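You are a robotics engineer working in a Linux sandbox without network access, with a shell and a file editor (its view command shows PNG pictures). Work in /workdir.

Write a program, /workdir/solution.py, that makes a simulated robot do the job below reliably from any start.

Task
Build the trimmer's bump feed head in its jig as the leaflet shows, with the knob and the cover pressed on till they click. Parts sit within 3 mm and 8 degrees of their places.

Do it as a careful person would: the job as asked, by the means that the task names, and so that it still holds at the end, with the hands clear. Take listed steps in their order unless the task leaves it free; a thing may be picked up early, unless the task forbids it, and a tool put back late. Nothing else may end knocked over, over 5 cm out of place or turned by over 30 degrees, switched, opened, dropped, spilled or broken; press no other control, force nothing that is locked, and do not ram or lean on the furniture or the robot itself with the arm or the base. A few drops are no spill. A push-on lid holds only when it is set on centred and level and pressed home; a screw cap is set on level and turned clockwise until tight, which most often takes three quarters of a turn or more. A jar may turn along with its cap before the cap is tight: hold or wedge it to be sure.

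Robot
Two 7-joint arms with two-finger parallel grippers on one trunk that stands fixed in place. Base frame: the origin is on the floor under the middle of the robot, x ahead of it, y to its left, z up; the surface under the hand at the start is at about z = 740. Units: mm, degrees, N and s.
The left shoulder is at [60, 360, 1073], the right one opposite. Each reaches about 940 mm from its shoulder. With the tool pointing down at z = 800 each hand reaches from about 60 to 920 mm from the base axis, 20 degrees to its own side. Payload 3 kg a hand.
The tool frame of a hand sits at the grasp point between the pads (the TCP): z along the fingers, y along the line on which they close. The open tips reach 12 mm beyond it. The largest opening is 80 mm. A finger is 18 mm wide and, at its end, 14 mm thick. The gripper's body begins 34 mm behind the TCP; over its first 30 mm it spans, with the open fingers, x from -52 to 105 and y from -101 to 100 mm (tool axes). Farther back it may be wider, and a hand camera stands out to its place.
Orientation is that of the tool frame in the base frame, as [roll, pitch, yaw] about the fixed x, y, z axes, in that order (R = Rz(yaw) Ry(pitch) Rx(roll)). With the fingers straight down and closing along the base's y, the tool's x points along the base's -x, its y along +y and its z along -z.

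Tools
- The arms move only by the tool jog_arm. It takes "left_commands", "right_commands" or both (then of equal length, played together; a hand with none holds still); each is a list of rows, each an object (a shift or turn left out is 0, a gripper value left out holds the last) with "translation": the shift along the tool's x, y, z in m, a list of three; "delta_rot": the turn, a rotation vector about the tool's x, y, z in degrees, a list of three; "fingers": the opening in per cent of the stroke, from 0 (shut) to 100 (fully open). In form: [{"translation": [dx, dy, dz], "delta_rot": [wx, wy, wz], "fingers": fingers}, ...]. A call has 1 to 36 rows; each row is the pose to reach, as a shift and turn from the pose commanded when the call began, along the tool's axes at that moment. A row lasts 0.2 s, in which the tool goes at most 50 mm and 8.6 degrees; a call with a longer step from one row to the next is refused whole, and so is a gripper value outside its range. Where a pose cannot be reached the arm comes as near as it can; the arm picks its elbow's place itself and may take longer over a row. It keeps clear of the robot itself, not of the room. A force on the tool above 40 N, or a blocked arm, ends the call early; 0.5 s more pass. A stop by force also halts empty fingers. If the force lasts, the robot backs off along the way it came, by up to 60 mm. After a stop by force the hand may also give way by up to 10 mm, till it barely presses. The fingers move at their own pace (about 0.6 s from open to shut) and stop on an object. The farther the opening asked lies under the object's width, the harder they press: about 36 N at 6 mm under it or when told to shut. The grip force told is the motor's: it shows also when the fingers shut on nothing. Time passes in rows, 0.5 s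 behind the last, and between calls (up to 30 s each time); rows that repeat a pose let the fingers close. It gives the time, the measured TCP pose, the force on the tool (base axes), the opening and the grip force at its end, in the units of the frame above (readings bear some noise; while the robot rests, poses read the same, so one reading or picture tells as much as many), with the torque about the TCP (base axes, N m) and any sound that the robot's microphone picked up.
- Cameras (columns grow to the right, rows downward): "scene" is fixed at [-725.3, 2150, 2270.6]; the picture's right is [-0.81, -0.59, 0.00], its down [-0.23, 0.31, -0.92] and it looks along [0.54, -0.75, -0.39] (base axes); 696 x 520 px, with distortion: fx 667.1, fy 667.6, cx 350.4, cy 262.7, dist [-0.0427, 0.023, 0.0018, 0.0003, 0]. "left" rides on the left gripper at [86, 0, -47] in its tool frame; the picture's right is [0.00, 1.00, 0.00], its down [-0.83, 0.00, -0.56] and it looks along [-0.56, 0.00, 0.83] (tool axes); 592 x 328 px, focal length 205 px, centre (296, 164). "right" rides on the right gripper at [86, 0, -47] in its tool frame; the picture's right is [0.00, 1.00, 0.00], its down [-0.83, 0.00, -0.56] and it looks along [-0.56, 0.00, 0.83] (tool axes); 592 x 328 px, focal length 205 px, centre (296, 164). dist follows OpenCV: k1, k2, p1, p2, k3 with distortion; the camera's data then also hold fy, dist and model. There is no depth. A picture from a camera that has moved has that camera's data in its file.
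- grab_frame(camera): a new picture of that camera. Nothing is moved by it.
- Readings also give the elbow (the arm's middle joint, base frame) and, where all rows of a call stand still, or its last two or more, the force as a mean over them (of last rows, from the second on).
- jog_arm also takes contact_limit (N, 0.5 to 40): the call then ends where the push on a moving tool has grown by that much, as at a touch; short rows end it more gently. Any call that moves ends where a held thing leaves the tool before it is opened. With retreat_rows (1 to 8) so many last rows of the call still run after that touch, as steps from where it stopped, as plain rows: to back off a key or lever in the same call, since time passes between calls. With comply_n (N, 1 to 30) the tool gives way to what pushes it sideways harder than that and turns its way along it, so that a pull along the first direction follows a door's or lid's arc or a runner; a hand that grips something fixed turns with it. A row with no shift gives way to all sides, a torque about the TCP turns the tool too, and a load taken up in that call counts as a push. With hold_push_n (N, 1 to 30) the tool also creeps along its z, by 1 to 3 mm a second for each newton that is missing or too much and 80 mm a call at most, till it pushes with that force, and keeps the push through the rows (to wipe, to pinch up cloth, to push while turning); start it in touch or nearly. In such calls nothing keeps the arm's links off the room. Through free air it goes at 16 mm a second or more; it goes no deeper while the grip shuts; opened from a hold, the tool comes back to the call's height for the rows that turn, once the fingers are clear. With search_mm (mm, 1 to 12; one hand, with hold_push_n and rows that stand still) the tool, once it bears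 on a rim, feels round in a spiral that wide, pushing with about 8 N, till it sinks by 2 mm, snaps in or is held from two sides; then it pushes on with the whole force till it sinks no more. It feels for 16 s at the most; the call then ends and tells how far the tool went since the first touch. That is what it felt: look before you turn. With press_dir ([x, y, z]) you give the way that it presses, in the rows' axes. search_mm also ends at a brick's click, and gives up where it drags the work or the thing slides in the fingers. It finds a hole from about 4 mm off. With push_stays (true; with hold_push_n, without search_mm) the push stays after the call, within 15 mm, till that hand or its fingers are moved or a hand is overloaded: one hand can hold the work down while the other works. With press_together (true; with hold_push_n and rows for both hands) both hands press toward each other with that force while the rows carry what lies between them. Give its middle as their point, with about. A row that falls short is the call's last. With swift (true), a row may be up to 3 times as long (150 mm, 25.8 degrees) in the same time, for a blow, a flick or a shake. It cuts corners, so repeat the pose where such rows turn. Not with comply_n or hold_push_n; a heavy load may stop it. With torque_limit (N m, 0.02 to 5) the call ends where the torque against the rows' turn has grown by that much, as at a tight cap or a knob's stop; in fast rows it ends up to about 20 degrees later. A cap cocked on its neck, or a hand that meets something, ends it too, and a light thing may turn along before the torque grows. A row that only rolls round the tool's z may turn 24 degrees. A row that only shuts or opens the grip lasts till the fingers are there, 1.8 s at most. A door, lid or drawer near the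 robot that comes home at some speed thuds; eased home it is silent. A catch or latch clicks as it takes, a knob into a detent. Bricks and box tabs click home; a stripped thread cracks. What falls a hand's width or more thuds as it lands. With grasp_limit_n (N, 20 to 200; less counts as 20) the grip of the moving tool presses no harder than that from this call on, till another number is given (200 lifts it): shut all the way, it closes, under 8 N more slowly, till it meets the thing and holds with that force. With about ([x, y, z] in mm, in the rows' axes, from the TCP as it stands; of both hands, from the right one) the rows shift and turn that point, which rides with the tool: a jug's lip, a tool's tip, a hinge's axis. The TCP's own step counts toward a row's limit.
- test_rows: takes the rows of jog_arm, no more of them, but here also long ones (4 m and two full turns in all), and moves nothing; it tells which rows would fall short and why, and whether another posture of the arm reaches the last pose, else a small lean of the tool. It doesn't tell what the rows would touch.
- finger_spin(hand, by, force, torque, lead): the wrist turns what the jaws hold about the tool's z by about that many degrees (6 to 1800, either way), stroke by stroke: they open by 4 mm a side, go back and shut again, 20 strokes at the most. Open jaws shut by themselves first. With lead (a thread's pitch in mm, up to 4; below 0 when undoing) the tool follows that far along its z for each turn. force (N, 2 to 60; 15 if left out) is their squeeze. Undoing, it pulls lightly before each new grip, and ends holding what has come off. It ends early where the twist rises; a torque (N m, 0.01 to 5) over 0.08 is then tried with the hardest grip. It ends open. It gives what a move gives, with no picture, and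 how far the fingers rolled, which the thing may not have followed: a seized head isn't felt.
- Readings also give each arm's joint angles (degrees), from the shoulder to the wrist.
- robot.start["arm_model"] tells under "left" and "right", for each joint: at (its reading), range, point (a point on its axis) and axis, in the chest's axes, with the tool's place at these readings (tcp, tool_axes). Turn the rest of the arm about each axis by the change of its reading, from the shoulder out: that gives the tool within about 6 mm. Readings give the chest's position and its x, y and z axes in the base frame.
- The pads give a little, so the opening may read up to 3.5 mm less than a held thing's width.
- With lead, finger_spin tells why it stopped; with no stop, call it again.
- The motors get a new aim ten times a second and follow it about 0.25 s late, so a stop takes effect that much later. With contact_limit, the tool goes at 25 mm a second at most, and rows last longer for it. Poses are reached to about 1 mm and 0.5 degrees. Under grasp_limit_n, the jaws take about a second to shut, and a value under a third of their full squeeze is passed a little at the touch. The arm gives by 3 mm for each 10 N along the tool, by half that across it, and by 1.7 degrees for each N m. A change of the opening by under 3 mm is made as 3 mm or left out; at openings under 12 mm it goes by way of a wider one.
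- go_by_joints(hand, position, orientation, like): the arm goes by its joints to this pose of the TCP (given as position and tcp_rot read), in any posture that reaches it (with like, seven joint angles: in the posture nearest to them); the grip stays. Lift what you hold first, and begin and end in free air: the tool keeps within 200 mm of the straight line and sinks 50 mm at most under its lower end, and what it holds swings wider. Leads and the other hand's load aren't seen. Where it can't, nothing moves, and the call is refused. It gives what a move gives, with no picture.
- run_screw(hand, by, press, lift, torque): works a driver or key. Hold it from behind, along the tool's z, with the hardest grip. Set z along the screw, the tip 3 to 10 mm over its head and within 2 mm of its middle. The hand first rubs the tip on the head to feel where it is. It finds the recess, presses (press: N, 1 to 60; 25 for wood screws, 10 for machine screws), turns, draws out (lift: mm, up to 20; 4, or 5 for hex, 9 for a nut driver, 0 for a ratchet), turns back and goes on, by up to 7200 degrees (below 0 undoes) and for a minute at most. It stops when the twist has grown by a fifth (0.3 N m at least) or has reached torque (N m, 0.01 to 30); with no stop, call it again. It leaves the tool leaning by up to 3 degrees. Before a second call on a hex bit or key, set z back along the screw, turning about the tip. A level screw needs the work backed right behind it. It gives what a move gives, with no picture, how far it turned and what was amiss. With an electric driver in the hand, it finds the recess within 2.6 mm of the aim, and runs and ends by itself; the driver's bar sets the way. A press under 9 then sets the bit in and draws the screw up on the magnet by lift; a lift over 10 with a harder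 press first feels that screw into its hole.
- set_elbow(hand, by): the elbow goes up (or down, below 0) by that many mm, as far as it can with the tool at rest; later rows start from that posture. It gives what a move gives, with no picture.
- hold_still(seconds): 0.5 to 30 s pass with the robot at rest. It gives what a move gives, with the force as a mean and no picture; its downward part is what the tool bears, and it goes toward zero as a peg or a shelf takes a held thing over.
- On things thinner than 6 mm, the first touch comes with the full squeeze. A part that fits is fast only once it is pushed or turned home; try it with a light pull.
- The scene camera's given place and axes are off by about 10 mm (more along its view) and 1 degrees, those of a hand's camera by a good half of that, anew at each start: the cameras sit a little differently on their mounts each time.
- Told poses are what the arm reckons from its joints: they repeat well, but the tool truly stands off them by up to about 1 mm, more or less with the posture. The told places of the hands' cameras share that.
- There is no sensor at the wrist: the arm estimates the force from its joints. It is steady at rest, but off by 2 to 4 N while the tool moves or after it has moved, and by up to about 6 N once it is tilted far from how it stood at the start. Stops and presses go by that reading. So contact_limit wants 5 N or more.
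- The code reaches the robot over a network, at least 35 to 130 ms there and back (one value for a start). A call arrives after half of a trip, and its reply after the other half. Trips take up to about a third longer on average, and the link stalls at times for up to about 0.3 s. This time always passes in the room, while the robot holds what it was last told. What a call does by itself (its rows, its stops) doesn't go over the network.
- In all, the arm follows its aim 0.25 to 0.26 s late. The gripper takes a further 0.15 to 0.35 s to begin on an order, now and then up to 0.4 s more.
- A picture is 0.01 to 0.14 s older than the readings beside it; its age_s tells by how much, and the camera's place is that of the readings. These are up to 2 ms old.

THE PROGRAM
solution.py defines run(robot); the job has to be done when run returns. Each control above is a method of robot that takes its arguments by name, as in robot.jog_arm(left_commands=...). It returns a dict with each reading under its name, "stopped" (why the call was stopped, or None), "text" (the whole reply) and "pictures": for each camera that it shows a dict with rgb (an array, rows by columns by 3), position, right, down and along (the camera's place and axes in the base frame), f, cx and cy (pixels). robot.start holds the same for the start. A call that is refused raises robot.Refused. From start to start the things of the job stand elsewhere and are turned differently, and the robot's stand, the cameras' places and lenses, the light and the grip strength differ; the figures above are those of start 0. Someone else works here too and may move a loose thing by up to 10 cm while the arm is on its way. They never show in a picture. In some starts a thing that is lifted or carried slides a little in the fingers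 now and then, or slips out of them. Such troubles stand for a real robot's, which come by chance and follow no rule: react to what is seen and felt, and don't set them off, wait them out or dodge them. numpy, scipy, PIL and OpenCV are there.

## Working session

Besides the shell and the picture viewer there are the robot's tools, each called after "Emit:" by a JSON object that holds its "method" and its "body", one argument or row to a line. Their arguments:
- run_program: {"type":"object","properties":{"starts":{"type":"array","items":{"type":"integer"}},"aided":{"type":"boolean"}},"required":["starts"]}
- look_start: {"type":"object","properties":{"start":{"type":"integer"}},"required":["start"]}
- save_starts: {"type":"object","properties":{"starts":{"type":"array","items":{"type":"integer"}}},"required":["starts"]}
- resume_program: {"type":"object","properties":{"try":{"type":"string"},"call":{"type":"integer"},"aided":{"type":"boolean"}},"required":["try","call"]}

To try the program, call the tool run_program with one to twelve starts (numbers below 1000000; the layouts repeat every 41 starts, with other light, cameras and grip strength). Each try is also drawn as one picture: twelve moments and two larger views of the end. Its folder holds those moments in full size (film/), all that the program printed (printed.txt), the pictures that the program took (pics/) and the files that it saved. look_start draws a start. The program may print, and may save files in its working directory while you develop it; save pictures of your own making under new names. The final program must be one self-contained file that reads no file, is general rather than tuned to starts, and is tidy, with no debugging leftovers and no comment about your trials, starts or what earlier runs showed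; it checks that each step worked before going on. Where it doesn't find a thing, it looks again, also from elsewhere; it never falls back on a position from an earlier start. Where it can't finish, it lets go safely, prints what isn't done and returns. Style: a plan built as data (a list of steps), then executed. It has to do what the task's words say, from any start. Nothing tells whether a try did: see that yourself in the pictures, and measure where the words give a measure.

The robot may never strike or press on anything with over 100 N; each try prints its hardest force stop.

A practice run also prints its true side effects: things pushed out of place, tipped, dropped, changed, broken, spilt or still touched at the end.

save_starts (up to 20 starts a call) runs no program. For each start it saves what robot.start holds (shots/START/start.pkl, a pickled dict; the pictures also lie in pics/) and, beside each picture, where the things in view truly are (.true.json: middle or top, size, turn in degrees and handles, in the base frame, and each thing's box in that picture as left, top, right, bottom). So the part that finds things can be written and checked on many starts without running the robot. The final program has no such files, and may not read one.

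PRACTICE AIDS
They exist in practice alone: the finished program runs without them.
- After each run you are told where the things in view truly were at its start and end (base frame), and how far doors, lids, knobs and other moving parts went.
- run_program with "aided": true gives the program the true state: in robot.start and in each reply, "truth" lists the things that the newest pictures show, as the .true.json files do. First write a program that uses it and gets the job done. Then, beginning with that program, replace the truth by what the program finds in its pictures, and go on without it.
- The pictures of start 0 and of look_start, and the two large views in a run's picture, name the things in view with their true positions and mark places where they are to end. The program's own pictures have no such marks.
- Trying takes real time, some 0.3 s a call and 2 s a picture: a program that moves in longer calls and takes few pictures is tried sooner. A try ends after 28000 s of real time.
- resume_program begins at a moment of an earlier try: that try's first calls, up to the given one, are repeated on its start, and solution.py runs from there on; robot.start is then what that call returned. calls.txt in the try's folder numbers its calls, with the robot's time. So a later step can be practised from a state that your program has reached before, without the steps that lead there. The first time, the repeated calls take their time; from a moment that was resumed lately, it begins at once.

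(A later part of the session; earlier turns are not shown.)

```bash
cd /workdir; cat tab.py; python3 tab.py | head -120; cat dev/ortho.py; cat dev/fit1.py; cat dev/cal6.py; cat dev/mont.py
```

```text
import json,pickle,sys
rows={}
for s in range(41):
    th={}
    try:
        for c in ['left','right','scene']:
            for t in json.load(open(f'shots/{s}/pics/000_{c}.true.json'))['things']:
                th[(t['name'],tuple(t.get('centre',[])))]=t
    except FileNotFoundError: continue
    for k,t in sorted(th.items()):
        rows.setdefault(t['name'],[]).append((s,t))
for n,l in rows.items():
    if n in ('orange t-shirt',): continue
    print(n)
    print('; '.join(f"{s}:{[int(v) for v in t['centre']]} y{int(t['yaw'])} t{t['tilt']}".replace(', ',',') for s,t in l))
arbor bolt
0:[630,-133,770] y-96 t0; 1:[647,53,746] y178 t83; 2:[802,-120,770] y-169 t0; 3:[779,132,756] y-47 t0; 4:[789,15,756] y79 t0; 5:[691,-203,770] y-38 t0; 6:[563,64,756] y149 t0; 7:[780,-170,770] y-132 t0; 8:[582,-159,760] y-134 t83; 9:[687,-183,770] y176 t0; 10:[644,-204,746] y-177 t83; 11:[641,-178,770] y-62 t0; 12:[703,-190,770] y-37 t0; 13:[750,119,770] y130 t0; 14:[581,-11,756] y153 t0; 15:[615,147,756] y150 t0; 16:[484,-178,756] y6 t0; 17:[585,-183,756] y-90 t0; 18:[660,-74,756] y37 t0; 19:[836,73,770] y116 t0; 20:[572,-148,756] y19 t0; 21:[709,-87,774] y27 t0; 22:[697,107,770] y-14 t0; 23:[709,-111,770] y-123 t0; 24:[563,-197,756] y151 t0; 25:[834,-66,746] y-94 t83; 26:[626,106,770] y-63 t0; 27:[707,-51,770] y110 t0; 28:[531,48,756] y-49 t0; 29:[676,159,770] y137 t0; 30:[589,-42,756] y-35 t0; 31:[592,-188,770] y-98 t0; 32:[616,201,770] y-170 t0; 33:[878,-172,756] y-45 t0; 34:[605,73,770] y-34 t0; 35:[605,147,756] y-178 t0; 36:[601,222,756] y-149 t0; 37:[683,179,770] y-76 t0; 38:[527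,21,756] y119 t0; 39:[770,131,770] y86 t0; 40:[618,-50,770] y-29 t0
bump knob
0:[632,-232,767] y-151 t0; 1:[689,-108,767] y78 t0; 2:[643,-167,761] y-40 t18; 3:[590,-281,767] y-127 t0; 4:[758,-238,761] y-51 t18; 5:[526,15,753] y84 t0; 6:[665,-175,767] y-90 t0; 7:[833,-298,767] y-85 t0; 8:[753,-132,767] y-84 t0; 9:[546,13,762] y179 t20; 10:[633,-24,753] y-80 t0; 11:[596,36,761] y-27 t20; 12:[551,-29,763] y9 t24; 13:[672,-274,767] y-169 t0; 14:[626,-164,767] y-30 t0; 15:[646,18,761] y-88 t20; 16:[481,-73,753] y-170 t0; 17:[641,-215,767] y-157 t0; 18:[628,24,753] y89 t0; 19:[729,-209,767] y-132 t0; 20:[808,129,761] y34 t18; 21:[683,-156,767] y-115 t0; 22:[773,167,767] y2 t0; 23:[465,-146,753] y147 t0; 24:[595,-68,761] y38 t19; 25:[597,-69,762] y-25 t20; 26:[573,-67,753] y13 t0; 27:[596,37,761] y0 t20; 28:[736,-325,762] y28 t23; 29:[668,-75,767] y38 t0; 30:[617,-219,767] y120 t0; 31:[539,-147,753] y178 t0; 32:[583,-128,753] y22 t0; 33:[616,-99,753] y-84 t0; 34:[545,45,767] y-33 t0; 35:[621,-115,767] y37 t0; 36:[796,-96,767] y-156 t0; 37:[582,-36,753] y-117 t0; 38:[604,-297,767] y174 t0; 39:[593,-7,761] y26 t18; 40:[782,-259,767] y-13 t0
bump spring
0:[606,242,752] y-147 t90; 1:[628,-30,753] y173 t0; 2:[894,126,752] y94 t90; 3:[526,-43,753] y-174 t0; 4:[718,109,767] y-8 t0; 5:[804,64,752] y-99 t90; 6:[569,-164,753] y135 t0; 7:[618,-124,753] y-156 t0; 8:[512,140,753] y-35 t0; 9:[746,-237,767] y-13 t0; 10:[838,-271,767] y-2 t0; 11:[653,213,752] y-9 t90; 12:[521,106,753] y165 t0; 13:[830,-185,767] y117 t0; 14:[798,-48,767] y140 t0; 15:[902,92,752] y89 t90; 16:[525,37,767] y-90 t0; 17:[772,-127,767] y103 t0; 18:[839,111,767] y149 t0; 19:[823,151,767] y108 t0; 20:[658,96,767] y114 t0; 21:[896,289,752] y125 t90; 22:[579,-75,753] y96 t0; 23:[480,-213,753] y74 t0; 24:[800,-225,767] y99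 t0; 25:[599,170,753] y-106 t0; 26:[752,162,767] y101 t0; 27:[587,149,753] y45 t0; 28:[652,18,767] y-30 t0; 29:[738,139,767] y-123 t0; 30:[776,154,752] y-178 t90; 31:[623,-142,767] y-10 t0; 32:[602,-19,753] y25 t0; 33:[696,-210,767] y151 t0; 34:[653,104,767] y54 t0; 35:[791,-93,767] y169 t0; 36:[585,-111,752] y88 t90; 37:[568,148,753] y-107 t0; 38:[666,-168,767] y91 t0; 39:[634,-144,767] y141 t0; 40:[646,90,767] y55 t0
line eyelet
0:[583,160,749] y-136 t0; 0:[747,-113,763] y8 t0; 1:[765,137,763] y90 t0; 1:[773,-74,763] y-125 t0; 2:[655,-38,749] y-80 t0; 2:[738,155,763] y71 t0; 3:[662,169,763] y111 t0; 3:[751,84,763] y-171 t0; 4:[540,-157,763] y-162 t0; 4:[665,-172,763] y-69 t0; 5:[542,-158,744] y150 t90; 5:[576,137,763] y46 t0; 6:[596,43,749] y158 t0; 6:[656,-1,763] y-165 t0; 7:[623,-169,749] y-112 t0; 7:[861,-127,763] y-121 t0; 8:[552,30,749] y-88 t90; 8:[571,-52,763] y-132 t0; 9:[674,10,763] y47 t0; 9:[801,66,749] y90 t180; 10:[643,43,744] y-146 t90; 10:[753,51,763] y-109 t0; 11:[691,88,763] y167 t0; 11:[841,92,744] y-92 t90; 12:[641,42,763] y37 t0; 12:[763,158,763] y10 t0; 13:[652,95,744] y-174 t90; 13:[666,141,744] y72 t90; 14:[594,114,749] y35 t0; 14:[718,157,763] y-48 t0; 15:[616,210,749] y121 t0; 15:[651,-70,749] y62 t0; 16:[470,92,749] y57 t0; 16:[519,73,763] y38 t0; 17:[601,-41,744] y-175 t90; 17:[808,129,763] y147 t0; 18:[713,245,744] y-122 t90; 18:[881,-68,749] y94 t90; 19:[691,-70,744] y-86 t90; 19:[695,41,744] y68 t90; 20:[697,-75,763] y-105 t0; 20:[803,-143,744] y-11 t90; 21:[654,-45,749] y-50 t0; 21:[671,66,763] y30 t0; 22:[808,253,763] y53 t0; 22:[825,144,749] y-129 t0; 23:[476,86,749] y-143 t0; 23:[695,-165,763] y73 t0; 24:[663,1,763] y-173 t0; 24:[783,100,763] y33 t0; 25:[756,157,763] y-40 t0; 25:[774,203,763] y127 t0; 26:[576,113,749] y-146 t0; 26:[752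,-48,763] y88 t0; 27:[749,-67,763] y105 t0; 27:[798,296,744] y88 t90; 28:[519,172,749] y-58 t0; 28:[635,180,749] y-116 t0; 29:[642,263,749] y17 t0; 29:[675,242,763] y12 t0; 30:[716,-19,763] y-149 t0; 30:[822,135,749] y143 t90; 31:[628,196,744] y-177 t90; 31:[663,27,763] y-95 t0; 32:[599,-71,744] y44 t90; 32:[599,98,749] y-133 t0; 33:[611,139,749] y12 t0; 33:[729,188,744] y-16 t90; 34:[509,-259,744] y-92 t90; 34:[511,-231,744] y-171 t90; 35:[571,141,749] y-180 t0; 35:[692,244,744] y91 t90; 36:[608,127,749] y-165 t0; 36:[693,99,763] y-172 t0; 37:[780,185,763] y-75 t0; 37:[828,254,749] y-159 t0; 38:[570,-133,763] y-9 t0; 38:[777,136,749] y151 t0; 39:[581,-64,749] y-107 t0; 39:[592,72,749] y-89 t90; 40:[587,103,749] y-42 t0; 40:[599,201,744] y-179 t90
trimmer head cover
0:[745,-200,769] y-90 t0; 1:[795,-150,769] y-90 t0; 2:[795,-200,769] y-90 t0; 3:[695,-250,769] y-90 t0; 4:[573,219,756] y-84 t19; 5:[715,-325,755] y-89 t11; 6:[745,-250,769] y-90 t0; 7:[720,-268,763] y6 t11; 8:[573,-247,760] y94 t8; 9:[627,-301,760] y-39 t8; 10:[756,-321,754] y90 t3; 11:[775,-188,763] y-74 t11; 12:[617,-247,768] y170 t2; 13:[795,-300,769] y-90 t0; 14:[745,-150,769] y-90 t0; 15:[795,-200,769] y-90 t0; 16:[550,-281,760] y104 t8; 17:[745,-200,769] y-90 t0; 18:[714,-180,767] y-152 t0; 19:[845,-250,769] y-90 t0; 20:[655,200,769] y90 t0; 21:[795,-150,769] y-90 t0; 22:[745,-150,769] y-90 t0; 23:[645,-250,769] y-90 t0; 24:[655,-290,767] y-14 t0; 25:[745,-150,769] y-90 t0; 26:[745,-150,769] y-90 t0; 27:[645,-181,761] y131 t8; 28:[601,-275,760] y-167 t8; 29:[708,-200,760] y179 t8; 30:[672,-336,767] y-105 t0; 31:[695,-250,769] y-90 t0; 32:[745,-200,769] y-90 t0; 33:[795,-250,769] y-90 t0; 34:[679,195,760] y-159 t8; 35:[745,-200,769] y-90 t0; 36:[652,-207,761] y108 t8; 37:[745,-150,769] y-90 t0; 38:[695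,-250,769] y-90 t0; 39:[745,-200,769] y-90 t0; 40:[647,-236,760] y-77 t8
trimmer head housing
0:[695,-20,776] y-90 t0; 1:[745,30,776] y-90 t0; 2:[745,-20,776] y-90 t0; 3:[645,-70,776] y-90 t0; 4:[655,-30,776] y90 t0; 5:[645,-70,776] y-90 t0; 6:[695,-70,776] y-90 t0; 7:[745,-70,776] y-90 t0; 8:[645,-70,776] y-90 t0; 9:[645,-70,776] y-90 t0; 10:[745,-70,776] y-90 t0; 11:[695,-70,776] y-90 t0; 12:[645,-70,776] y-90 t0; 13:[745,-120,776] y-90 t0; 14:[695,30,776] y-90 t0; 15:[745,-20,776] y-90 t0; 16:[595,-70,776] y-90 t0; 17:[695,-20,776] y-90 t0; 18:[745,-20,776] y-90 t0; 19:[795,-70,776] y-90 t0; 20:[705,20,776] y90 t0; 21:[745,30,776] y-90 t0; 22:[695,30,776] y-90 t0; 23:[595,-70,776] y-90 t0; 24:[695,-120,776] y-90 t0; 25:[695,30,776] y-90 t0; 26:[695,30,776] y-90 t0; 27:[695,30,776] y-90 t0; 28:[645,-70,776] y-90 t0; 29:[745,30,776] y-90 t0; 30:[695,-120,776] y-90 t0; 31:[645,-70,776] y-90 t0; 32:[695,-20,776] y-90 t0; 33:[745,-70,776] y-90 t0; 34:[655,-30,776] y90 t0; 35:[695,-20,776] y-90 t0; 36:[695,-20,776] y-90 t0; 37:[695,30,776] y-90 t0; 38:[645,-70,776] y-90 t0; 39:[695,-20,776] y-90 t0; 40:[695,-20,776] y-90 t0
trimmer head kit board
0:[715,-20,758] y-90 t0; 2:[765,-20,758] y-90 t0; 3:[665,-70,758] y-90 t0; 4:[635,-30,758] y90 t0; 5:[665,-70,758] y-90 t0; 6:[715,-70,758] y-90 t0; 8:[665,-70,758] y-90 t0; 9:[665,-70,758] y-90 t0; 10:[765,-70,758] y-90 t0; 11:[715,-70,758] y-90 t0; 12:[665,-70,758] y-90 t0; 13:[765,-120,758] y-90 t0; 14:[715,30,758] y-90 t0; 15:[765,-20,758] y-90 t0; 16:[615,-70,758] y-90 t0; 17:[715,-20,758] y-90 t0; 18:[765,-20,758] y-90 t0; 20:[685,20,758] y90 t0; 21:[765,30,758] y-90 t0; 22:[715,30,758] y-90 t0; 23:[615,-70,758] y-90 t0; 24:[715,-120,758] y-90 t0; 25:[715,30,758] y-90 t0; 26:[715,30,758] y-90 t0; 27:[715,30,758] y-90 t0; 28:[665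,-70,758] y-90 t0; 30:[715,-120,758] y-90 t0; 31:[665,-70,758] y-90 t0; 33:[765,-70,758] y-90 t0; 34:[635,-30,758] y90 t0; 35:[715,-20,758] y-90 t0; 36:[715,-20,758] y-90 t0; 37:[715,30,758] y-90 t0; 38:[665,-70,758] y-90 t0; 39:[715,-20,758] y-90 t0; 40:[715,-20,758] y-90 t0
wound line spool
0:[576,13,758] y118 t0; 1:[813,286,768] y-111 t17; 2:[634,151,766] y6 t13; 3:[516,122,758] y-137 t0; 4:[600,-210,772] y90 t0; 5:[746,186,768] y7 t17; 6:[750,110,772] y-90 t0; 7:[841,187,768] y-5 t16; 8:[690,183,769] y-43 t19; 9:[534,168,766] y112 t13; 10:[803,160,772] y-127 t0; 11:[750,110,772] y-90 t0; 12:[700,110,772] y-90 t0; 13:[771,7,772] y82 t0; 14:[587,192,766] y114 t13; 15:[800,160,772] y-90 t0; 16:[610,44,772] y113 t0; 17:[747,214,772] y-42 t0; 18:[770,201,772] y-179 t0; 19:[670,110,758] y-153 t0; 20:[641,-211,772] y-178 t0; 21:[614,173,758] y72 t0; 22:[572,247,758] y-151 t0; 23:[685,145,772] y-69 t0; 24:[584,50,766] y-29 t13; 25:[771,285,769] y-133 t18; 26:[568,207,758] y33 t0; 27:[750,210,772] y-90 t0; 28:[700,110,772] y-90 t0; 29:[800,210,772] y-90 t0; 30:[565,92,758] y142 t0; 31:[700,110,772] y-90 t0; 32:[750,160,772] y-90 t0; 33:[800,110,772] y-90 t0; 34:[600,-210,772] y90 t0; 35:[782,118,772] y60 t0; 36:[732,206,772] y-79 t0; 37:[582,258,766] y73 t12; 38:[575,179,769] y67 t19; 39:[565,152,758] y-90 t0; 40:[715,197,772] y-134 t0
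bump feed head leaflet
3:[904,-47,873] y-90 t0; 4:[362,-29,873] y97 t0; 12:[892,-50,873] y-93 t0; 16:[878,-58,873] y-86 t0; 20:[436,4,873] y89 t0; 23:[871,-61,873] y-92 t0; 27:[939,53,873] y-91 t0; 28:[899,-61,873] y-88 t0; 31:[916,-57,873] y-86 t0; 34:[400,-45,873] y90 t0; 38:[938,-58,873] y-93 t0; 40:[949,-14,873] y-90 t0
import pickle,cv2,numpy as np
def load(d,n): return pickle.load(open(f'/workdir/runs/{d}/v_{n}.pkl','rb'))
def proj(pic,P):
    q=np.asarray(P,float)-pic['position']; z=q@pic['along']
    a,b=(q@pic["right"])/z,(q@pic["down"])/z; k=1+pic.get("k1",0)*np.minimum(a*a+b*b,4)
    return np.stack([pic["cx"]+pic["f"]*a*k,pic["cy"]+pic["f"]*b*k],-1)
def ortho(pic,o,u,v,ur,vr,s,grid=10,label=''):
    """resample on plane o+a*u+b*v; image right = a, image down = b"""
    a=np.arange(ur[0],ur[1],1/s); b=np.arange(vr[0],vr[1],1/s)
    A,B=np.meshgrid(a,b); P=np.array(o)+A[...,None]*np.array(u)+B[...,None]*np.array(v)
    uv=proj(pic,P).astype(np.float32)-0.5
    im=cv2.remap(np.ascontiguousarray(np.asarray(pic['rgb'])[:,:,::-1]),uv[...,0],uv[...,1],cv2.INTER_CUBIC)
    ov=im.copy()
    if grid:
      for g in np.arange(np.ceil(ur[0]/grid)*grid,ur[1],grid):
        x=int(round((g-ur[0])*s)); cv2.line(ov,(x,0),(x,im.shape[0]),(255,255,0),1); cv2.putText(im,f'{g:g}',(x+1,10),0,0.35,(0,0,255),1); cv2.putText(ov,f'{g:g}',(x+1,10),0,0.35,(0,0,255),1)
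      for g in np.arange(np.ceil(vr[0]/grid)*grid,vr[1],grid):
        y=int(round((g-vr[0])*s)); cv2.line(ov,(0,y),(im.shape[1],y),(255,255,0),1); cv2.putText(im,f'{g:g}',(1,y-1),0,0.35,(0,0,255),1); cv2.putText(ov,f'{g:g}',(1,y-1),0,0.35,(0,0,255),1)
    im=cv2.addWeighted(im,0.7,ov,0.3,0)
    cv2.putText(im,label,(25,28),0,0.5,(0,255,255),1)
    return im
from fit0 import *
np.set_printoptions(suppress=True,linewidth=200)
d='006_start0'
board=cat([seg([815,-260,754],[815,220,754],120),seg([615,-260,754],[615,220,754],120),seg([615,220,754],[815,220,754],50),seg([615,-260,754],[815,-260,754],50)])
for names in (['hous0','hous1','hous2','hous3','hold0','hold1','eye0','eye2','eye3','eye4','spring0','spring3'],['hous_r0','hous_r1','cover0','cover1','cover2','knob0','knob2','bolt0','bolt2']):
    pics=[load(d,n) for n in names]
    for i,p in enumerate(pics): p['i']=i
    for mode in ('cam','tcp'):
      x0=np.load(f'/tmp/cal_{names[0]}_{mode}.npy')
      def model(x,p):
        return cat([board]+[circle(x[9:11],r,x[11],a0,a1,30) for r in x[7:9] for a0,a1 in ((-70,70),(110,250))])
      def cam(p,x):
        q=corrected(p,x[:7],mode); q['k1']=x[12]/100; q['cx']=q['cx']+x[13]; q['cy']=q['cy']+x[14]; q['position']=q['position']+x[15+3*p['i']:18+3*p['i']]; return q
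      x0[7]=46
      x=fit(pics,model,np.r_[x0,0,0,0,np.zeros(3*len(pics))],cam,reaches=(4,3,2,2,1.5,1.5),prior=lambda x:np.r_[(x[7:12]-[46,43,695,-20,798])*0.3,x[13:15]*0.1,x[15:]*0.4])
      print(mode,np.round(x[:15],2)); print(np.round(x[15:].reshape(-1,3).T,1))
      np.save(f'/tmp/cal1_{names[0]}_{mode}.npy',x)
from fit0 import *
np.set_printoptions(suppress=True,linewidth=200)
L=['hous0','hous1','hous2','hous3','hold0','hold1','eye0','eye2','eye3','eye4','spring0','spring3'];Rr=['hous_r0','hous_r1','cover0','cover1','cover2','knob0','knob2','bolt0','bolt2']
def get(n):
    names=L if (n in L or n[:3] in('eye','spr','spo')) else Rr
    x=np.load(f'/tmp/cal1_{names[0]}_cam.npy'); q=corrected(load('006_start0',n),x[:7]); q['cx']+=x[13]; q['cy']+=x[14]
    if n in names: i=names.index(n); q['position']=q['position']+x[15+3*i:18+3*i]
    return q
import cv2,numpy as np,sys
# mont.py dir out scale cols crop(x0,y0,x1,y1) names...
d,out,sc,cols=sys.argv[1],sys.argv[2],float(sys.argv[3]),int(sys.argv[4])
x0,y0,x1,y1=map(int,sys.argv[5].split(','))
ims=[]
for n in sys.argv[6:]:
    import os
    f=d+f'/v_{n}.png'
    if not os.path.exists(f): f=d+f'/{n}.png'
    im=cv2.resize(cv2.imread(f)[y0:y1,x0:x1],None,fx=sc,fy=sc,interpolation=cv2.INTER_CUBIC)
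    cv2.putText(im,n,(5,18),0,0.6,(0,255,255),2); ims.append(im)
while len(ims)%cols: ims.append(ims[0]*0)
cv2.imwrite(out,np.vstack([np.hstack(ims[i:i+cols]) for i in range(0,len(ims),cols)]))
```

View /workdir/start0/pics/000_scene.png

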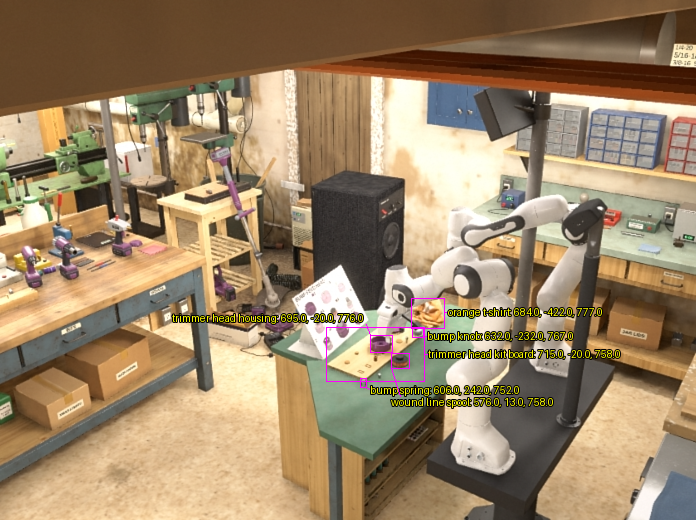

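```bash
cd /workdir; ls runs/006_start0 runs/007_start0 runs/008_start26 | head -200; cat dev/fit0.py; cat runs/008_start26/printed.txt | head -80
```

```text
runs/006_start0:
calls.txt
film
film.png
pics
printed.txt
solution.py
v_bolt0.pkl
v_bolt0.png
v_bolt1.pkl
v_bolt1.png
v_bolt2.pkl
v_bolt2.png
v_cover0.pkl
v_cover0.png
v_cover1.pkl
v_cover1.png
v_cover2.pkl
v_cover2.png
v_eye0.pkl
v_eye0.png
v_eye1.pkl
v_eye1.png
v_eye2.pkl
v_eye2.png
v_eye3.pkl
v_eye3.png
v_eye4.pkl
v_eye4.png
v_hold0.pkl
v_hold0.png
v_hold1.pkl
v_hold1.png
v_hous0.pkl
v_hous0.png
v_hous1.pkl
v_hous1.png
v_hous2.pkl
v_hous2.png
v_hous3.pkl
v_hous3.png
v_hous_r0.pkl
v_hous_r0.png
v_hous_r1.pkl
v_hous_r1.png
v_knob0.pkl
v_knob0.png
v_knob1.pkl
v_knob1.png
v_knob2.pkl
v_knob2.png
v_spool0.pkl
v_spool0.png
v_spool1.pkl
v_spool1.png
v_spring0.pkl
v_spring0.png
v_spring1.pkl
v_spring1.png
v_spring2.pkl
v_spring2.png
v_spring3.pkl
v_spring3.png

runs/007_start0:
calls.txt
film
film.png
pics
printed.txt
solution.py
v_h0.pkl
v_h0.png
v_h1.pkl
v_h1.png
v_h2.pkl
v_h2.png
v_h3.pkl
v_h3.png
v_h4.pkl
v_h4.png
v_h5.pkl
v_h5.png
v_h6.pkl
v_h6.png
v_h7.pkl
v_h7.png
v_h8.pkl
v_h8.png
v_own0.pkl
v_own0.png
v_own10.pkl
v_own10.png
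v_own25.pkl
v_own25.png

runs/008_start26:
calls.txt
film
film.png
pics
printed.txt
solution.py
v_bolt_in.pkl
v_bolt_in.png
v_bolt_out.pkl
v_bolt_out.png
v_bolt_pre.pkl
v_bolt_pre.png
v_eye1_in.pkl
v_eye1_in.png
v_eye1_out.pkl
v_eye1_out.png
v_eye1_pre.pkl
v_eye1_pre.png
v_eye2_in.pkl
v_eye2_in.png
v_eye2_out.pkl
v_eye2_out.png
v_eye2_pre.pkl
v_eye2_pre.png
v_knob_in.pkl
v_knob_in.png
v_knob_out.pkl
v_knob_out.png
v_knob_pre.pkl
v_knob_pre.png
v_spool_in.pkl
v_spool_in.png
v_spool_out.pkl
v_spool_out.png
v_spool_pre.pkl
v_spool_pre.png
v_spring_in.pkl
v_spring_in.png
v_spring_out.pkl
v_spring_out.png
v_spring_pre.pkl
v_spring_pre.png
import sys; sys.path.insert(0,'/workdir/dev')
from ortho import *
from scipy.spatial.transform import Rotation as Rot
from scipy.optimize import least_squares
def corrected(pic,c,mode='cam'):
    t,R=pic['tcp']
    C=np.c_[pic['right'],pic['down'],pic['along']]; pos=pic['position']
    if mode=='tcp':
        a=np.radians(34.23); C=R@np.c_[[0,1,0],[-np.cos(a),0,-np.sin(a)],[-np.sin(a),0,np.cos(a)]]; pos=t+R@[86.2,0,-48]
    C=C@Rot.from_rotvec(c[3:6],degrees=True).as_matrix()
    q=dict(pic); q.update(position=pos+R@c[:3],right=C[:,0],down=C[:,1],along=C[:,2])
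    if len(c)>6: q['f']=pic['f']*(1+c[6]/100)
    return q
def circle(c,r,z,a0=0,a1=360,n=60):
    a=np.radians(np.linspace(a0,a1,n,endpoint=a1-a0<360))
    return np.c_[c[0]+r*np.cos(a),c[1]+r*np.sin(a),np.full(n,z)],np.c_[-np.sin(a),np.cos(a),0*a]
def seg(a,b,n=20):
    a,b=np.array(a,float),np.array(b,float); s=(np.arange(n)+.5)/n
    return a+s[:,None]*(b-a),np.tile((b-a)/np.linalg.norm(b-a),(n,1))
def cat(l): return np.vstack([x[0] for x in l]),np.vstack([x[1] for x in l])
def measure(pic,P,T,reach):
    uv=proj(pic,P); d=proj(pic,P+0.1*T)-uv; d/=np.linalg.norm(d,axis=1)[:,None]; n=np.c_[-d[:,1],d[:,0]]
    s=np.arange(-reach-1,reach+1.01,0.25)
    im=np.asarray(pic['rgb']).astype(np.float32); prof=0
    for k in (-1,0,1):
        q=(uv[:,None]+s[None,:,None]*n[:,None]+k*d[:,None]-0.5).astype(np.float32)
        prof=prof+cv2.remap(im,q[...,0],q[...,1],cv2.INTER_CUBIC)/3
    g=np.linalg.norm(prof[:,4:]-prof[:,:-4],axis=2); ss=s[2:-2]
    w=g*np.exp(-0.5*(ss/(reach*0.8))**2); i=np.clip(w.argmax(1),3,len(ss)-4); r=np.arange(len(P))
    win=i[:,None]+np.arange(-3,4); gw=g[r[:,None],win]; gw=np.maximum(gw-0.5*gw.max(1,keepdims=True),0)+1e-9
    off=(gw*ss[win]).sum(1)/gw.sum(1)
    ok=(g[r,i]>6)&(uv[:,0]>4)&(uv[:,0]<588)&(uv[:,1]>4)&(uv[:,1]<232)&((P-pic['position'])@pic['along']>20)
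    return uv+off[:,None]*n,n,ok
def fit(pics,model,x0,cam,prior=None,reaches=(10,6,4,3,2,2,1.5)):
    x=np.array(x0,float)
    for re in reaches:
        ms=[measure(cam(p,x),*model(x,p),re) for p in pics]
        def res(x):
            r=[((proj(cam(p,x),model(x,p)[0])-m)*n).sum(1)[ok] for p,(m,n,ok) in zip(pics,ms)]
            if prior: r.append(prior(x))
            return np.concatenate(r)
        o=least_squares(res,x,loss='cauchy',f_scale=max(re/6,0.25)); x=o.x
    print('n',len(o.fun),'median',np.median(abs(o.fun)).round(3))
    return x
def draw(pic,P,s=3,box=None):
    im=cv2.resize(np.ascontiguousarray(np.asarray(pic['rgb'])[:,:,::-1]),None,fx=s,fy=s,interpolation=cv2.INTER_CUBIC)
    for u in proj(pic,P): 
        if abs(u).max()<2000: cv2.circle(im,tuple(int(v) for v in u*s),1,(0,255,0),-1)
    if box: im=im[int(box[1]*s):int(box[3]*s),int(box[0]*s):int(box[2]*s)]
    return im
if __name__=='__main__':
  d='006_start0'
  board=cat([seg([815,-260,754],[815,220,754],60),seg([615,-260,754],[615,220,754],60),seg([615,220,754],[815,220,754],30),seg([615,-260,754],[815,-260,754],30)])
  def model(x,p):
    return cat([board]+[circle(x[9:11],r,x[11],a0,a1,30) for r in x[7:9] for a0,a1 in ((-70,70),(110,250))])
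  for names in (['hous0','hous1','hous2','hous3','hold0','hold1','eye0','eye2','eye3','eye4','spring0','spring3'],['hous_r0','hous_r1','cover0','cover1','cover2','knob0','knob2','bolt0','bolt2']):
    pics=[load(d,n) for n in names]
    for mode in ('cam','tcp'):
        x=fit(pics,model,[0]*7+[45,42,695,-20,798],lambda p,x:corrected(p,x[:7],mode),reaches=(14,10,8,6,4,3,2,2,1.5),prior=lambda x:(x[7:]-[45,42,695,-20,798])*0.3)
        print(mode,np.round(x,2))
        np.save(f'/tmp/cal_{names[0]}_{mode}.npy',x)
    cv2.imwrite(f'/tmp/{names[0]}.png',np.hstack([draw(corrected(p,x[:7],mode),model(x,p)[0],2,(130,0,460,260)) for p in pics[:2]]))
move right [ 470. -400. 1100.] err [ 0.  -0.3 -0.1] [-0.1  0.  -0. ] F [-0.1, -0.8, 0.2] gap 79.9 None t 1.8
{'stopped': None, 'text': 'left hand would fall short: row 2, 3, 4 (row 2: the arm is stretched; short by 136.0 mm and 0.0 degrees; another posture of the arm reaches the last pose)', 'left hand would fall short': 'row 2, 3, 4 (row 2: the arm is stretched; short by 136.0 mm and 0.0 degrees; another posture of the arm reaches the last pose)', 'truth': [{'name': 'arbor bolt', 'centre': [626.0, 106.0, 770.0], 'size': [13.0, 15.0, 32.0], 'yaw': -63.0, 'tilt': 0, 'foot_top_z': [754.0, 786.0]}, {'name': 'line eyelet', 'centre': [752.0, -48.0, 763.0], 'size': [9.0, 18.0, 18.0], 'yaw': 88.0, 'tilt': 0, 'foot_top_z': [754.0, 772.0]}, {'name': 'line eyelet', 'centre': [576.0, 113.0, 749.0], 'size': [9.0, 18.0, 18.0], 'yaw': -146.0, 'tilt': 0, 'foot_top_z': [740.0, 758.0]}, {'name': 'bump spring', 'centre': [752.0, 162.0, 767.0], 'size': [25.0, 25.0, 26.0], 'yaw': 101.0, 'tilt': 0, 'foot_top_z': [754.0, 780.0]}, {'name': 'wound line spool', 'centre': [568.0, 207.0, 758.0], 'size': [74.0, 74.0, 37.0], 'yaw': 33.0, 'tilt': 0, 'foot_top_z':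 [740.0, 777.0]}, {'name': 'bump knob', 'centre': [573.0, -67.0, 753.0], 'size': [52.0, 52.0, 27.0], 'yaw': 13.0, 'tilt': 0, 'foot_top_z': [740.0, 767.0]}, {'name': 'trimmer head cover', 'centre': [745.0, -150.0, 769.0], 'size': [92.0, 98.0, 27.0], 'yaw': -90.0, 'tilt': 0, 'foot_top_z': [756.0, 783.0]}, {'name': 'orange t-shirt', 'centre': [684.0, -372.0, 777.0], 'corners': [[732.0, -290.0, 746.0], [623.0, -278.0, 745.0], [649.0, -446.0, 742.0], [758.0, -460.0, 742.0]], 'top_z': 865.0, 'own_corners': [[613.0, -371.0, 741.0], [683.0, -358.0, 742.0], [736.0, -461.0, 741.0], [635.0, -298.0, 742.0]], 'lies_open': 0.18, 'neck': [773.0, -383.0, 745.0]}], 'pictures': {}}
move left [457.3 295.5 870. ] err [-0.9 -0.1 -0.4] [-0.   0.1 -0. ] F [0.8, -0.8, 1.6] gap 79.9 None t 3.7
move left [626. 106. 870.] err [ 0.9 -0.2  0.3] [-0.  -0.2 -0.2] F [1.3, -0.2, -0.3] gap 30.4 None t 6.0
move left [626. 106. 792.] err [ 0.1 -0.1  1.2] [ 0.1 -0.1  0. ] F [1.5, -0.8, 0.8] gap 30.4 None t 7.2
move left [626. 106. 792.] err [-0.2  0.1 -0.3] [ 0.1 -0.1  0. ] F [2.1, -0.7, 0.9] gap 30.4 None t 8.0
move left [626. 106. 792.] err [-0.2  0.2 -0.2] [ 0.1  0.4 -0. ] F [1.5, -0.4, 0.6] gap 30.4 None t 8.8
grip 0 gap 12.1 force 28.9 F [0.9, -0.2, 0.6] None 10.2
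move left [626. 106. 870.] err [-0.6  0.6 -0.5] [ 0.1 -0.1  0. ] F [0.8, -1.9, 0.3] gap 12.1 None t 11.8
move left [695.  30. 870.] err [-0.2 -1.1  0.5] [ 0.1 -0.2  0.2] F [-0.3, -0.5, 0.4] gap 12.1 None t 13.2
move left [695.  30. 820.] err [-0.1  0.2  0.2] [0. 0. 0.] F [1.0, -1.0, 0.8] gap 12.1 None t 14.3
   truth arbor bolt [695.0, 30.0, 798.0] -90.0 1 [782.0, 814.0]
move left [695.  30. 788.] err [ 0.6 -0.5  5.3] [0. 0. 0.] F [1.2, -0.6, 1.0] gap 12.1 stopped in row 17 (left hand): the force on the tool changed by as much as was asked; the commanded pose now lies on the row's line, as far along as the tool got t 19.0
   >> ["stopped in row 17 (left hand): the force on the tool changed by as much as was asked; the commanded pose now lies on the row's line, as far along as the tool got"]
   truth arbor bolt [695.0, 29.0, 771.0] -90.0 1 [755.0, 787.0]
grip 24 gap 24.1 force 0.0 F [1.1, -1.1, 0.8] None 20.3
move left [695.  30. 850.] err [ 0.1 -0.7 -0.4] [0. 0. 0.] F [1.0, -0.3, -0.8] gap 24.1 None t 21.7
   truth arbor bolt [695.0, 30.0, 771.0] -90.0 0 [755.0, 787.0]
move left [695.1  29.3 870. ] err [-0.1  0.9  0.7] [0. 0. 0.] F [1.1, -1.9, 0.2] gap 24.1 None t 22.9
move left [576. 113. 870.] err [ 0.2  0.3 -0.6] [-0.1 -0.2  0.3] F [1.5, -2.0, 0.2] gap 27.2 None t 25.2
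move left [576. 113. 763.] err [ 0.  -0.5  0.3] [ 0.1  0.2 -0.4] F [1.0, -1.4, 1.8] gap 27.2 None t 26.6
move left [576. 113. 763.] err [-0.3 -0.5  0.3] [0.1 0.1 0.1] F [0.9, -1.2, 2.4] gap 27.2 None t 27.4
move left [576. 113. 763.] err [-0.4  0.5  0.1] [0.1 0.2 0.1] F [1.1, -1.1, 1.9] gap 27.2 None t 28.2
move left [576. 113. 763.] err [-0.5  0.1  0.1] [ 0.1 -0.3  0.1] F [1.1, -0.8, 2.2] gap 27.2 None t 29.1
grip 0 gap 7.7 force 27.3 F [0.8, -1.3, 1.9] None 30.7
move left [576. 113. 870.] err [-1.3 -0.1 -0.5] [-0. -0.  0.] F [0.4, -1.3, -0.6] gap 7.7 None t 32.5
move left [695.  74. 870.] err [0.2 0.5 0. ] [-0.4 -0.1 -0.2] F [0.4, -1.3, 1.1] gap 7.7 None t 35.1
move left [695.  74. 826.] err [ 0.6 -0.4  0.7] [ 0.3 -0.1 -0.1] F [-0.3, -0.7, 0.7] gap 7.7 None t 36.1
move left [695.  74. 826.] err [ 0.   0.8 -0.7] [-0.1  0.2 -0.1] F [0.2, -1.3, 0.6] gap 7.7 None t 36.9
move left [695.  74. 826.] err [ 0.3 -0.7  0.5] [0.3 0.  0.4] F [0.6, -0.9, -0.6] gap 7.7 None t 37.7
move left [695.  74. 826.] err [-0.3  0.1 -0.7] [-0.4 -0.2 -0.1] F [0.8, -0.7, 0.6] gap 7.7 None t 38.5
   truth line eyelet [752.0, -48.0, 763.0] 88.0 0 [754.0, 772.0]
   truth line eyelet [694.0, 74.0, 812.0] -90.0 0 [803.0, 821.0]
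move left [695.  74. 800.] err [ 0.5 -0.4  3.2] [ 0.3 -0.1 -0.1] F [-1.9, 0.2, 6.0] gap 7.7 None t 42.0
   >> []
   truth line eyelet [752.0, -48.0, 763.0] 88.0 0 [754.0, 772.0]
   truth line eyelet [695.0, 74.0, 789.0] -90.0 0 [780.0, 798.0]
grip 18 gap 17.8 force 0.0 F [-0.5, -0.8, 0.8] None 43.9
move left [695.  74. 850.] err [-1.1  0.1 -3.2] [-0.1  0.3 -0.1] F [0.0, -1.2, -1.9] gap 17.8 None t 45.4
   truth line eyelet [752.0, -48.0, 763.0] 88.0 0 [754.0, 772.0]
   truth line eyelet [695.0, 73.0, 789.0] -90.0 0 [780.0, 798.0]
move left [693.9  74.1 870. ] err [ 0.5  0.  -0.3] [0. 0. 0.] F [1.9, -0.9, -1.3] gap 17.8 None t 46.5
move left [752. -48. 870.] err [-0.8  0.1  1. ] [-0.1 -0.1  0.2] F [1.2, -0.5, 0.8] gap 25.7 None t 48.4
move left [752. -48. 777.] err [-1.5  1.5  0.1] [ 0.2 -0.  -0.3] F [1.7, -2.0, 1.2] gap 25.7 None t 49.8
move left [752. -48. 777.] err [-1.4  1.5  0.5] [ 0.3 -0.1 -0.3] F [1.6, -1.9, 1.5] gap 25.7 None t 50.6
move left [752. -48. 777.] err [-1.8  0.8 -0.2] [-0.1  0.1  0.2] F [1.4, -0.7, 1.1] gap 25.7 None t 51.8
move left [752. -48. 777.] err [-1.7  0.8 -0.2] [-0.1  0.1  0.2] F [1.4, -0.7, 1.2] gap 25.7 None t 52.7
grip 0 gap 7.7 force 27.5 F [1.4, -0.7, 1.1] None 54.3
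move left [752. -48. 870.] err [ 0.2 -0.7 -0.1] [-0.1 -0.   0.2] F [2.1, -1.4, -0.9] gap 7.7 None t 55.9
move left [695. -14. 870.] err [-0.1  0.6 -0.7] [ 0.2 -0.4 -0.2] F [1.6, -1.7, 0.7] gap 7.7 None t 57.1
move left [695. -14. 826.] err [ 0.  -0.3  0.8] [-0.2  0.  -0.2] F [0.1, -0.2, 1.5] gap 7.7 None t 58.1
move left [695. -14. 826.] err [-0.3 -0.4 -0.7] [-0.2  0.1 -0.2] F [-0.3, -0.6, 1.0] gap 7.7 None t 58.9
move left [695. -14. 826.] err [-0.3 -0.1  0.8] [ 0.2 -0.1  0.3] F [0.3, -0.7, 0.5] gap 7.7 None t 59.8
move left [695. -14. 826.] err [-0.2  0.5 -0.8] [-0.2  0.1 -0.1] F [0.6, -1.1, 0.8] gap 7.7 None t 60.6
   truth line eyelet [696.0, -14.0, 811.0] 90.0 1 [802.0, 820.0]
   truth line eyelet [695.0, 73.0, 789.0] -90.0 0 [780.0, 798.0]
move left [695. -14. 800.] err [ 0.1 -0.6 19.6] [-0.2  0.2 -0.1] F [-1.3, -0.8, 2.5] gap 7.7 stopped in row 7 (left hand): the force on the tool changed by as much as was asked; the commanded pose now lies on the row's line, as far along as the tool got t 62.8
   >> ["stopped in row 7 (left hand): the force on the tool changed by as much as was asked; the commanded pose now lies on the row's line, as far along as the tool got"]
   truth line eyelet [697.0, -14.0, 806.0] 90.0 1 [797.0, 815.0]
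   truth line eyelet [694.0, 74.0, 790.0] -89.0 1 [780.0, 799.0]
grip 18 gap 17.8 force 0.1 F [0.4, -0.9, 1.3] None 64.1
move left [695. -14. 850.] err [0.1 0.1 0.4] [-0.2  0.2  0.4] F [-0.1, -0.4, 0.4] gap 17.8 None t 65.3
   truth line eyelet [696.0, -14.0, 789.0] 91.0 0 [780.0, 798.0]
   truth line eyelet [694.0, 74.0, 789.0] -89.0 0 [780.0, 798.0]
move left [695.1 -13.9 870. ] err [-0.5  0.1 -0.2] [0. 0. 0.] F [0.5, -0.7, 0.0] gap 17.8 None t 66.4
move left [752. 162. 870.] err [ 0.1 -0.2  0.1] [-0.   0.2  0.1] F [1.3, -1.2, 0.9] gap 44.8 None t 68.2
move left [752. 162. 780.] err [ 0.5 -0.3  1. ] [ 0.3 -0.  -0. ] F [0.0, -0.8, -0.4] gap 44.8 None t 69.5
move left [752. 162. 780.] err [-0.4  0.  -1.2] [-0.3 -0.1 -0.1] F [0.8, -1.5, -0.4] gap 44.8 None t 70.3
move left [752. 162. 780.] err [0.  0.2 0.3] [-0.2 -0.1 -0.1] F [0.4, -0.4, -0.9] gap 44.8 None t 71.1
move left [752. 162. 780.] err [0.  0.  0.3] [ 0.5  0.1 -0. ] F [0.6, -0.3, -0.8] gap 44.8 None t 71.9
grip 0 gap 23.8 force 20.5 F [-0.1, -0.8, -1.0] None 73.8
move left [752. 162. 870.] err [0.2 0.1 0.4] [ 0.1  0.1 -0. ] F [1.2, -1.5, 0.4] gap 23.8 None t 75.5
move left [695.  30. 870.] err [ 0.1  0.4 -1. ] [-0.5 -0.1 -0.1] F [0.4, -0.8, 0.8] gap 23.8 None t 77.2
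move left [695.  30. 820.] err [ 0.  -0.2  0.9] [0.3 0.  0.4] F [1.8, 0.0, 0.9] gap 23.8 None t 78.2
move left [695.  30. 820.] err [-0.1 -0.3 -1. ] [-0.  -0.4 -0.1] F [1.9, 0.7, 1.1] gap 23.8 None t 79.0
move left [695.  30. 820.] err [-0.1 -0.4  0.1] [-0.1  0.3 -0.1] F [1.7, 0.6, 0.7] gap 23.8 None t 79.8
move left [695.  30. 820.] err [ 0.  -0.4  0.3] [-0.1  0.3 -0.1] F [1.6, 0.6, 0.7] gap 23.8 None t 80.7
   truth bump spring [695.0, 30.0, 808.0] 101.0 1 [794.0, 821.0]
move left [695.  30. 793.] err [0.2 0.  2.7] [ 0.2 -0.5  0. ] F [1.2, -1.0, 7.1] gap 23.6 None t 84.3
   >> []
```

```bash
cd /workdir; python3 dev/mont.py runs/006_start0 /tmp/m1.png 1 3 0,0,592,328 hous0 hous1 hous2 hous3 hold0 hold1 eye0 eye2 spring0 spool0 cover0 knob0 bolt0 bolt1 bolt2; python3 dev/mont.py runs/008_start26 /tmp/m2.png 2 4 180,100,412,300 bolt_pre bolt_in bolt_out eye1_pre eye1_in eye1_out eye2_out spring_pre spring_out spool_pre spool_out knob_pre knob_in knob_out
```

```text
(no output)
```

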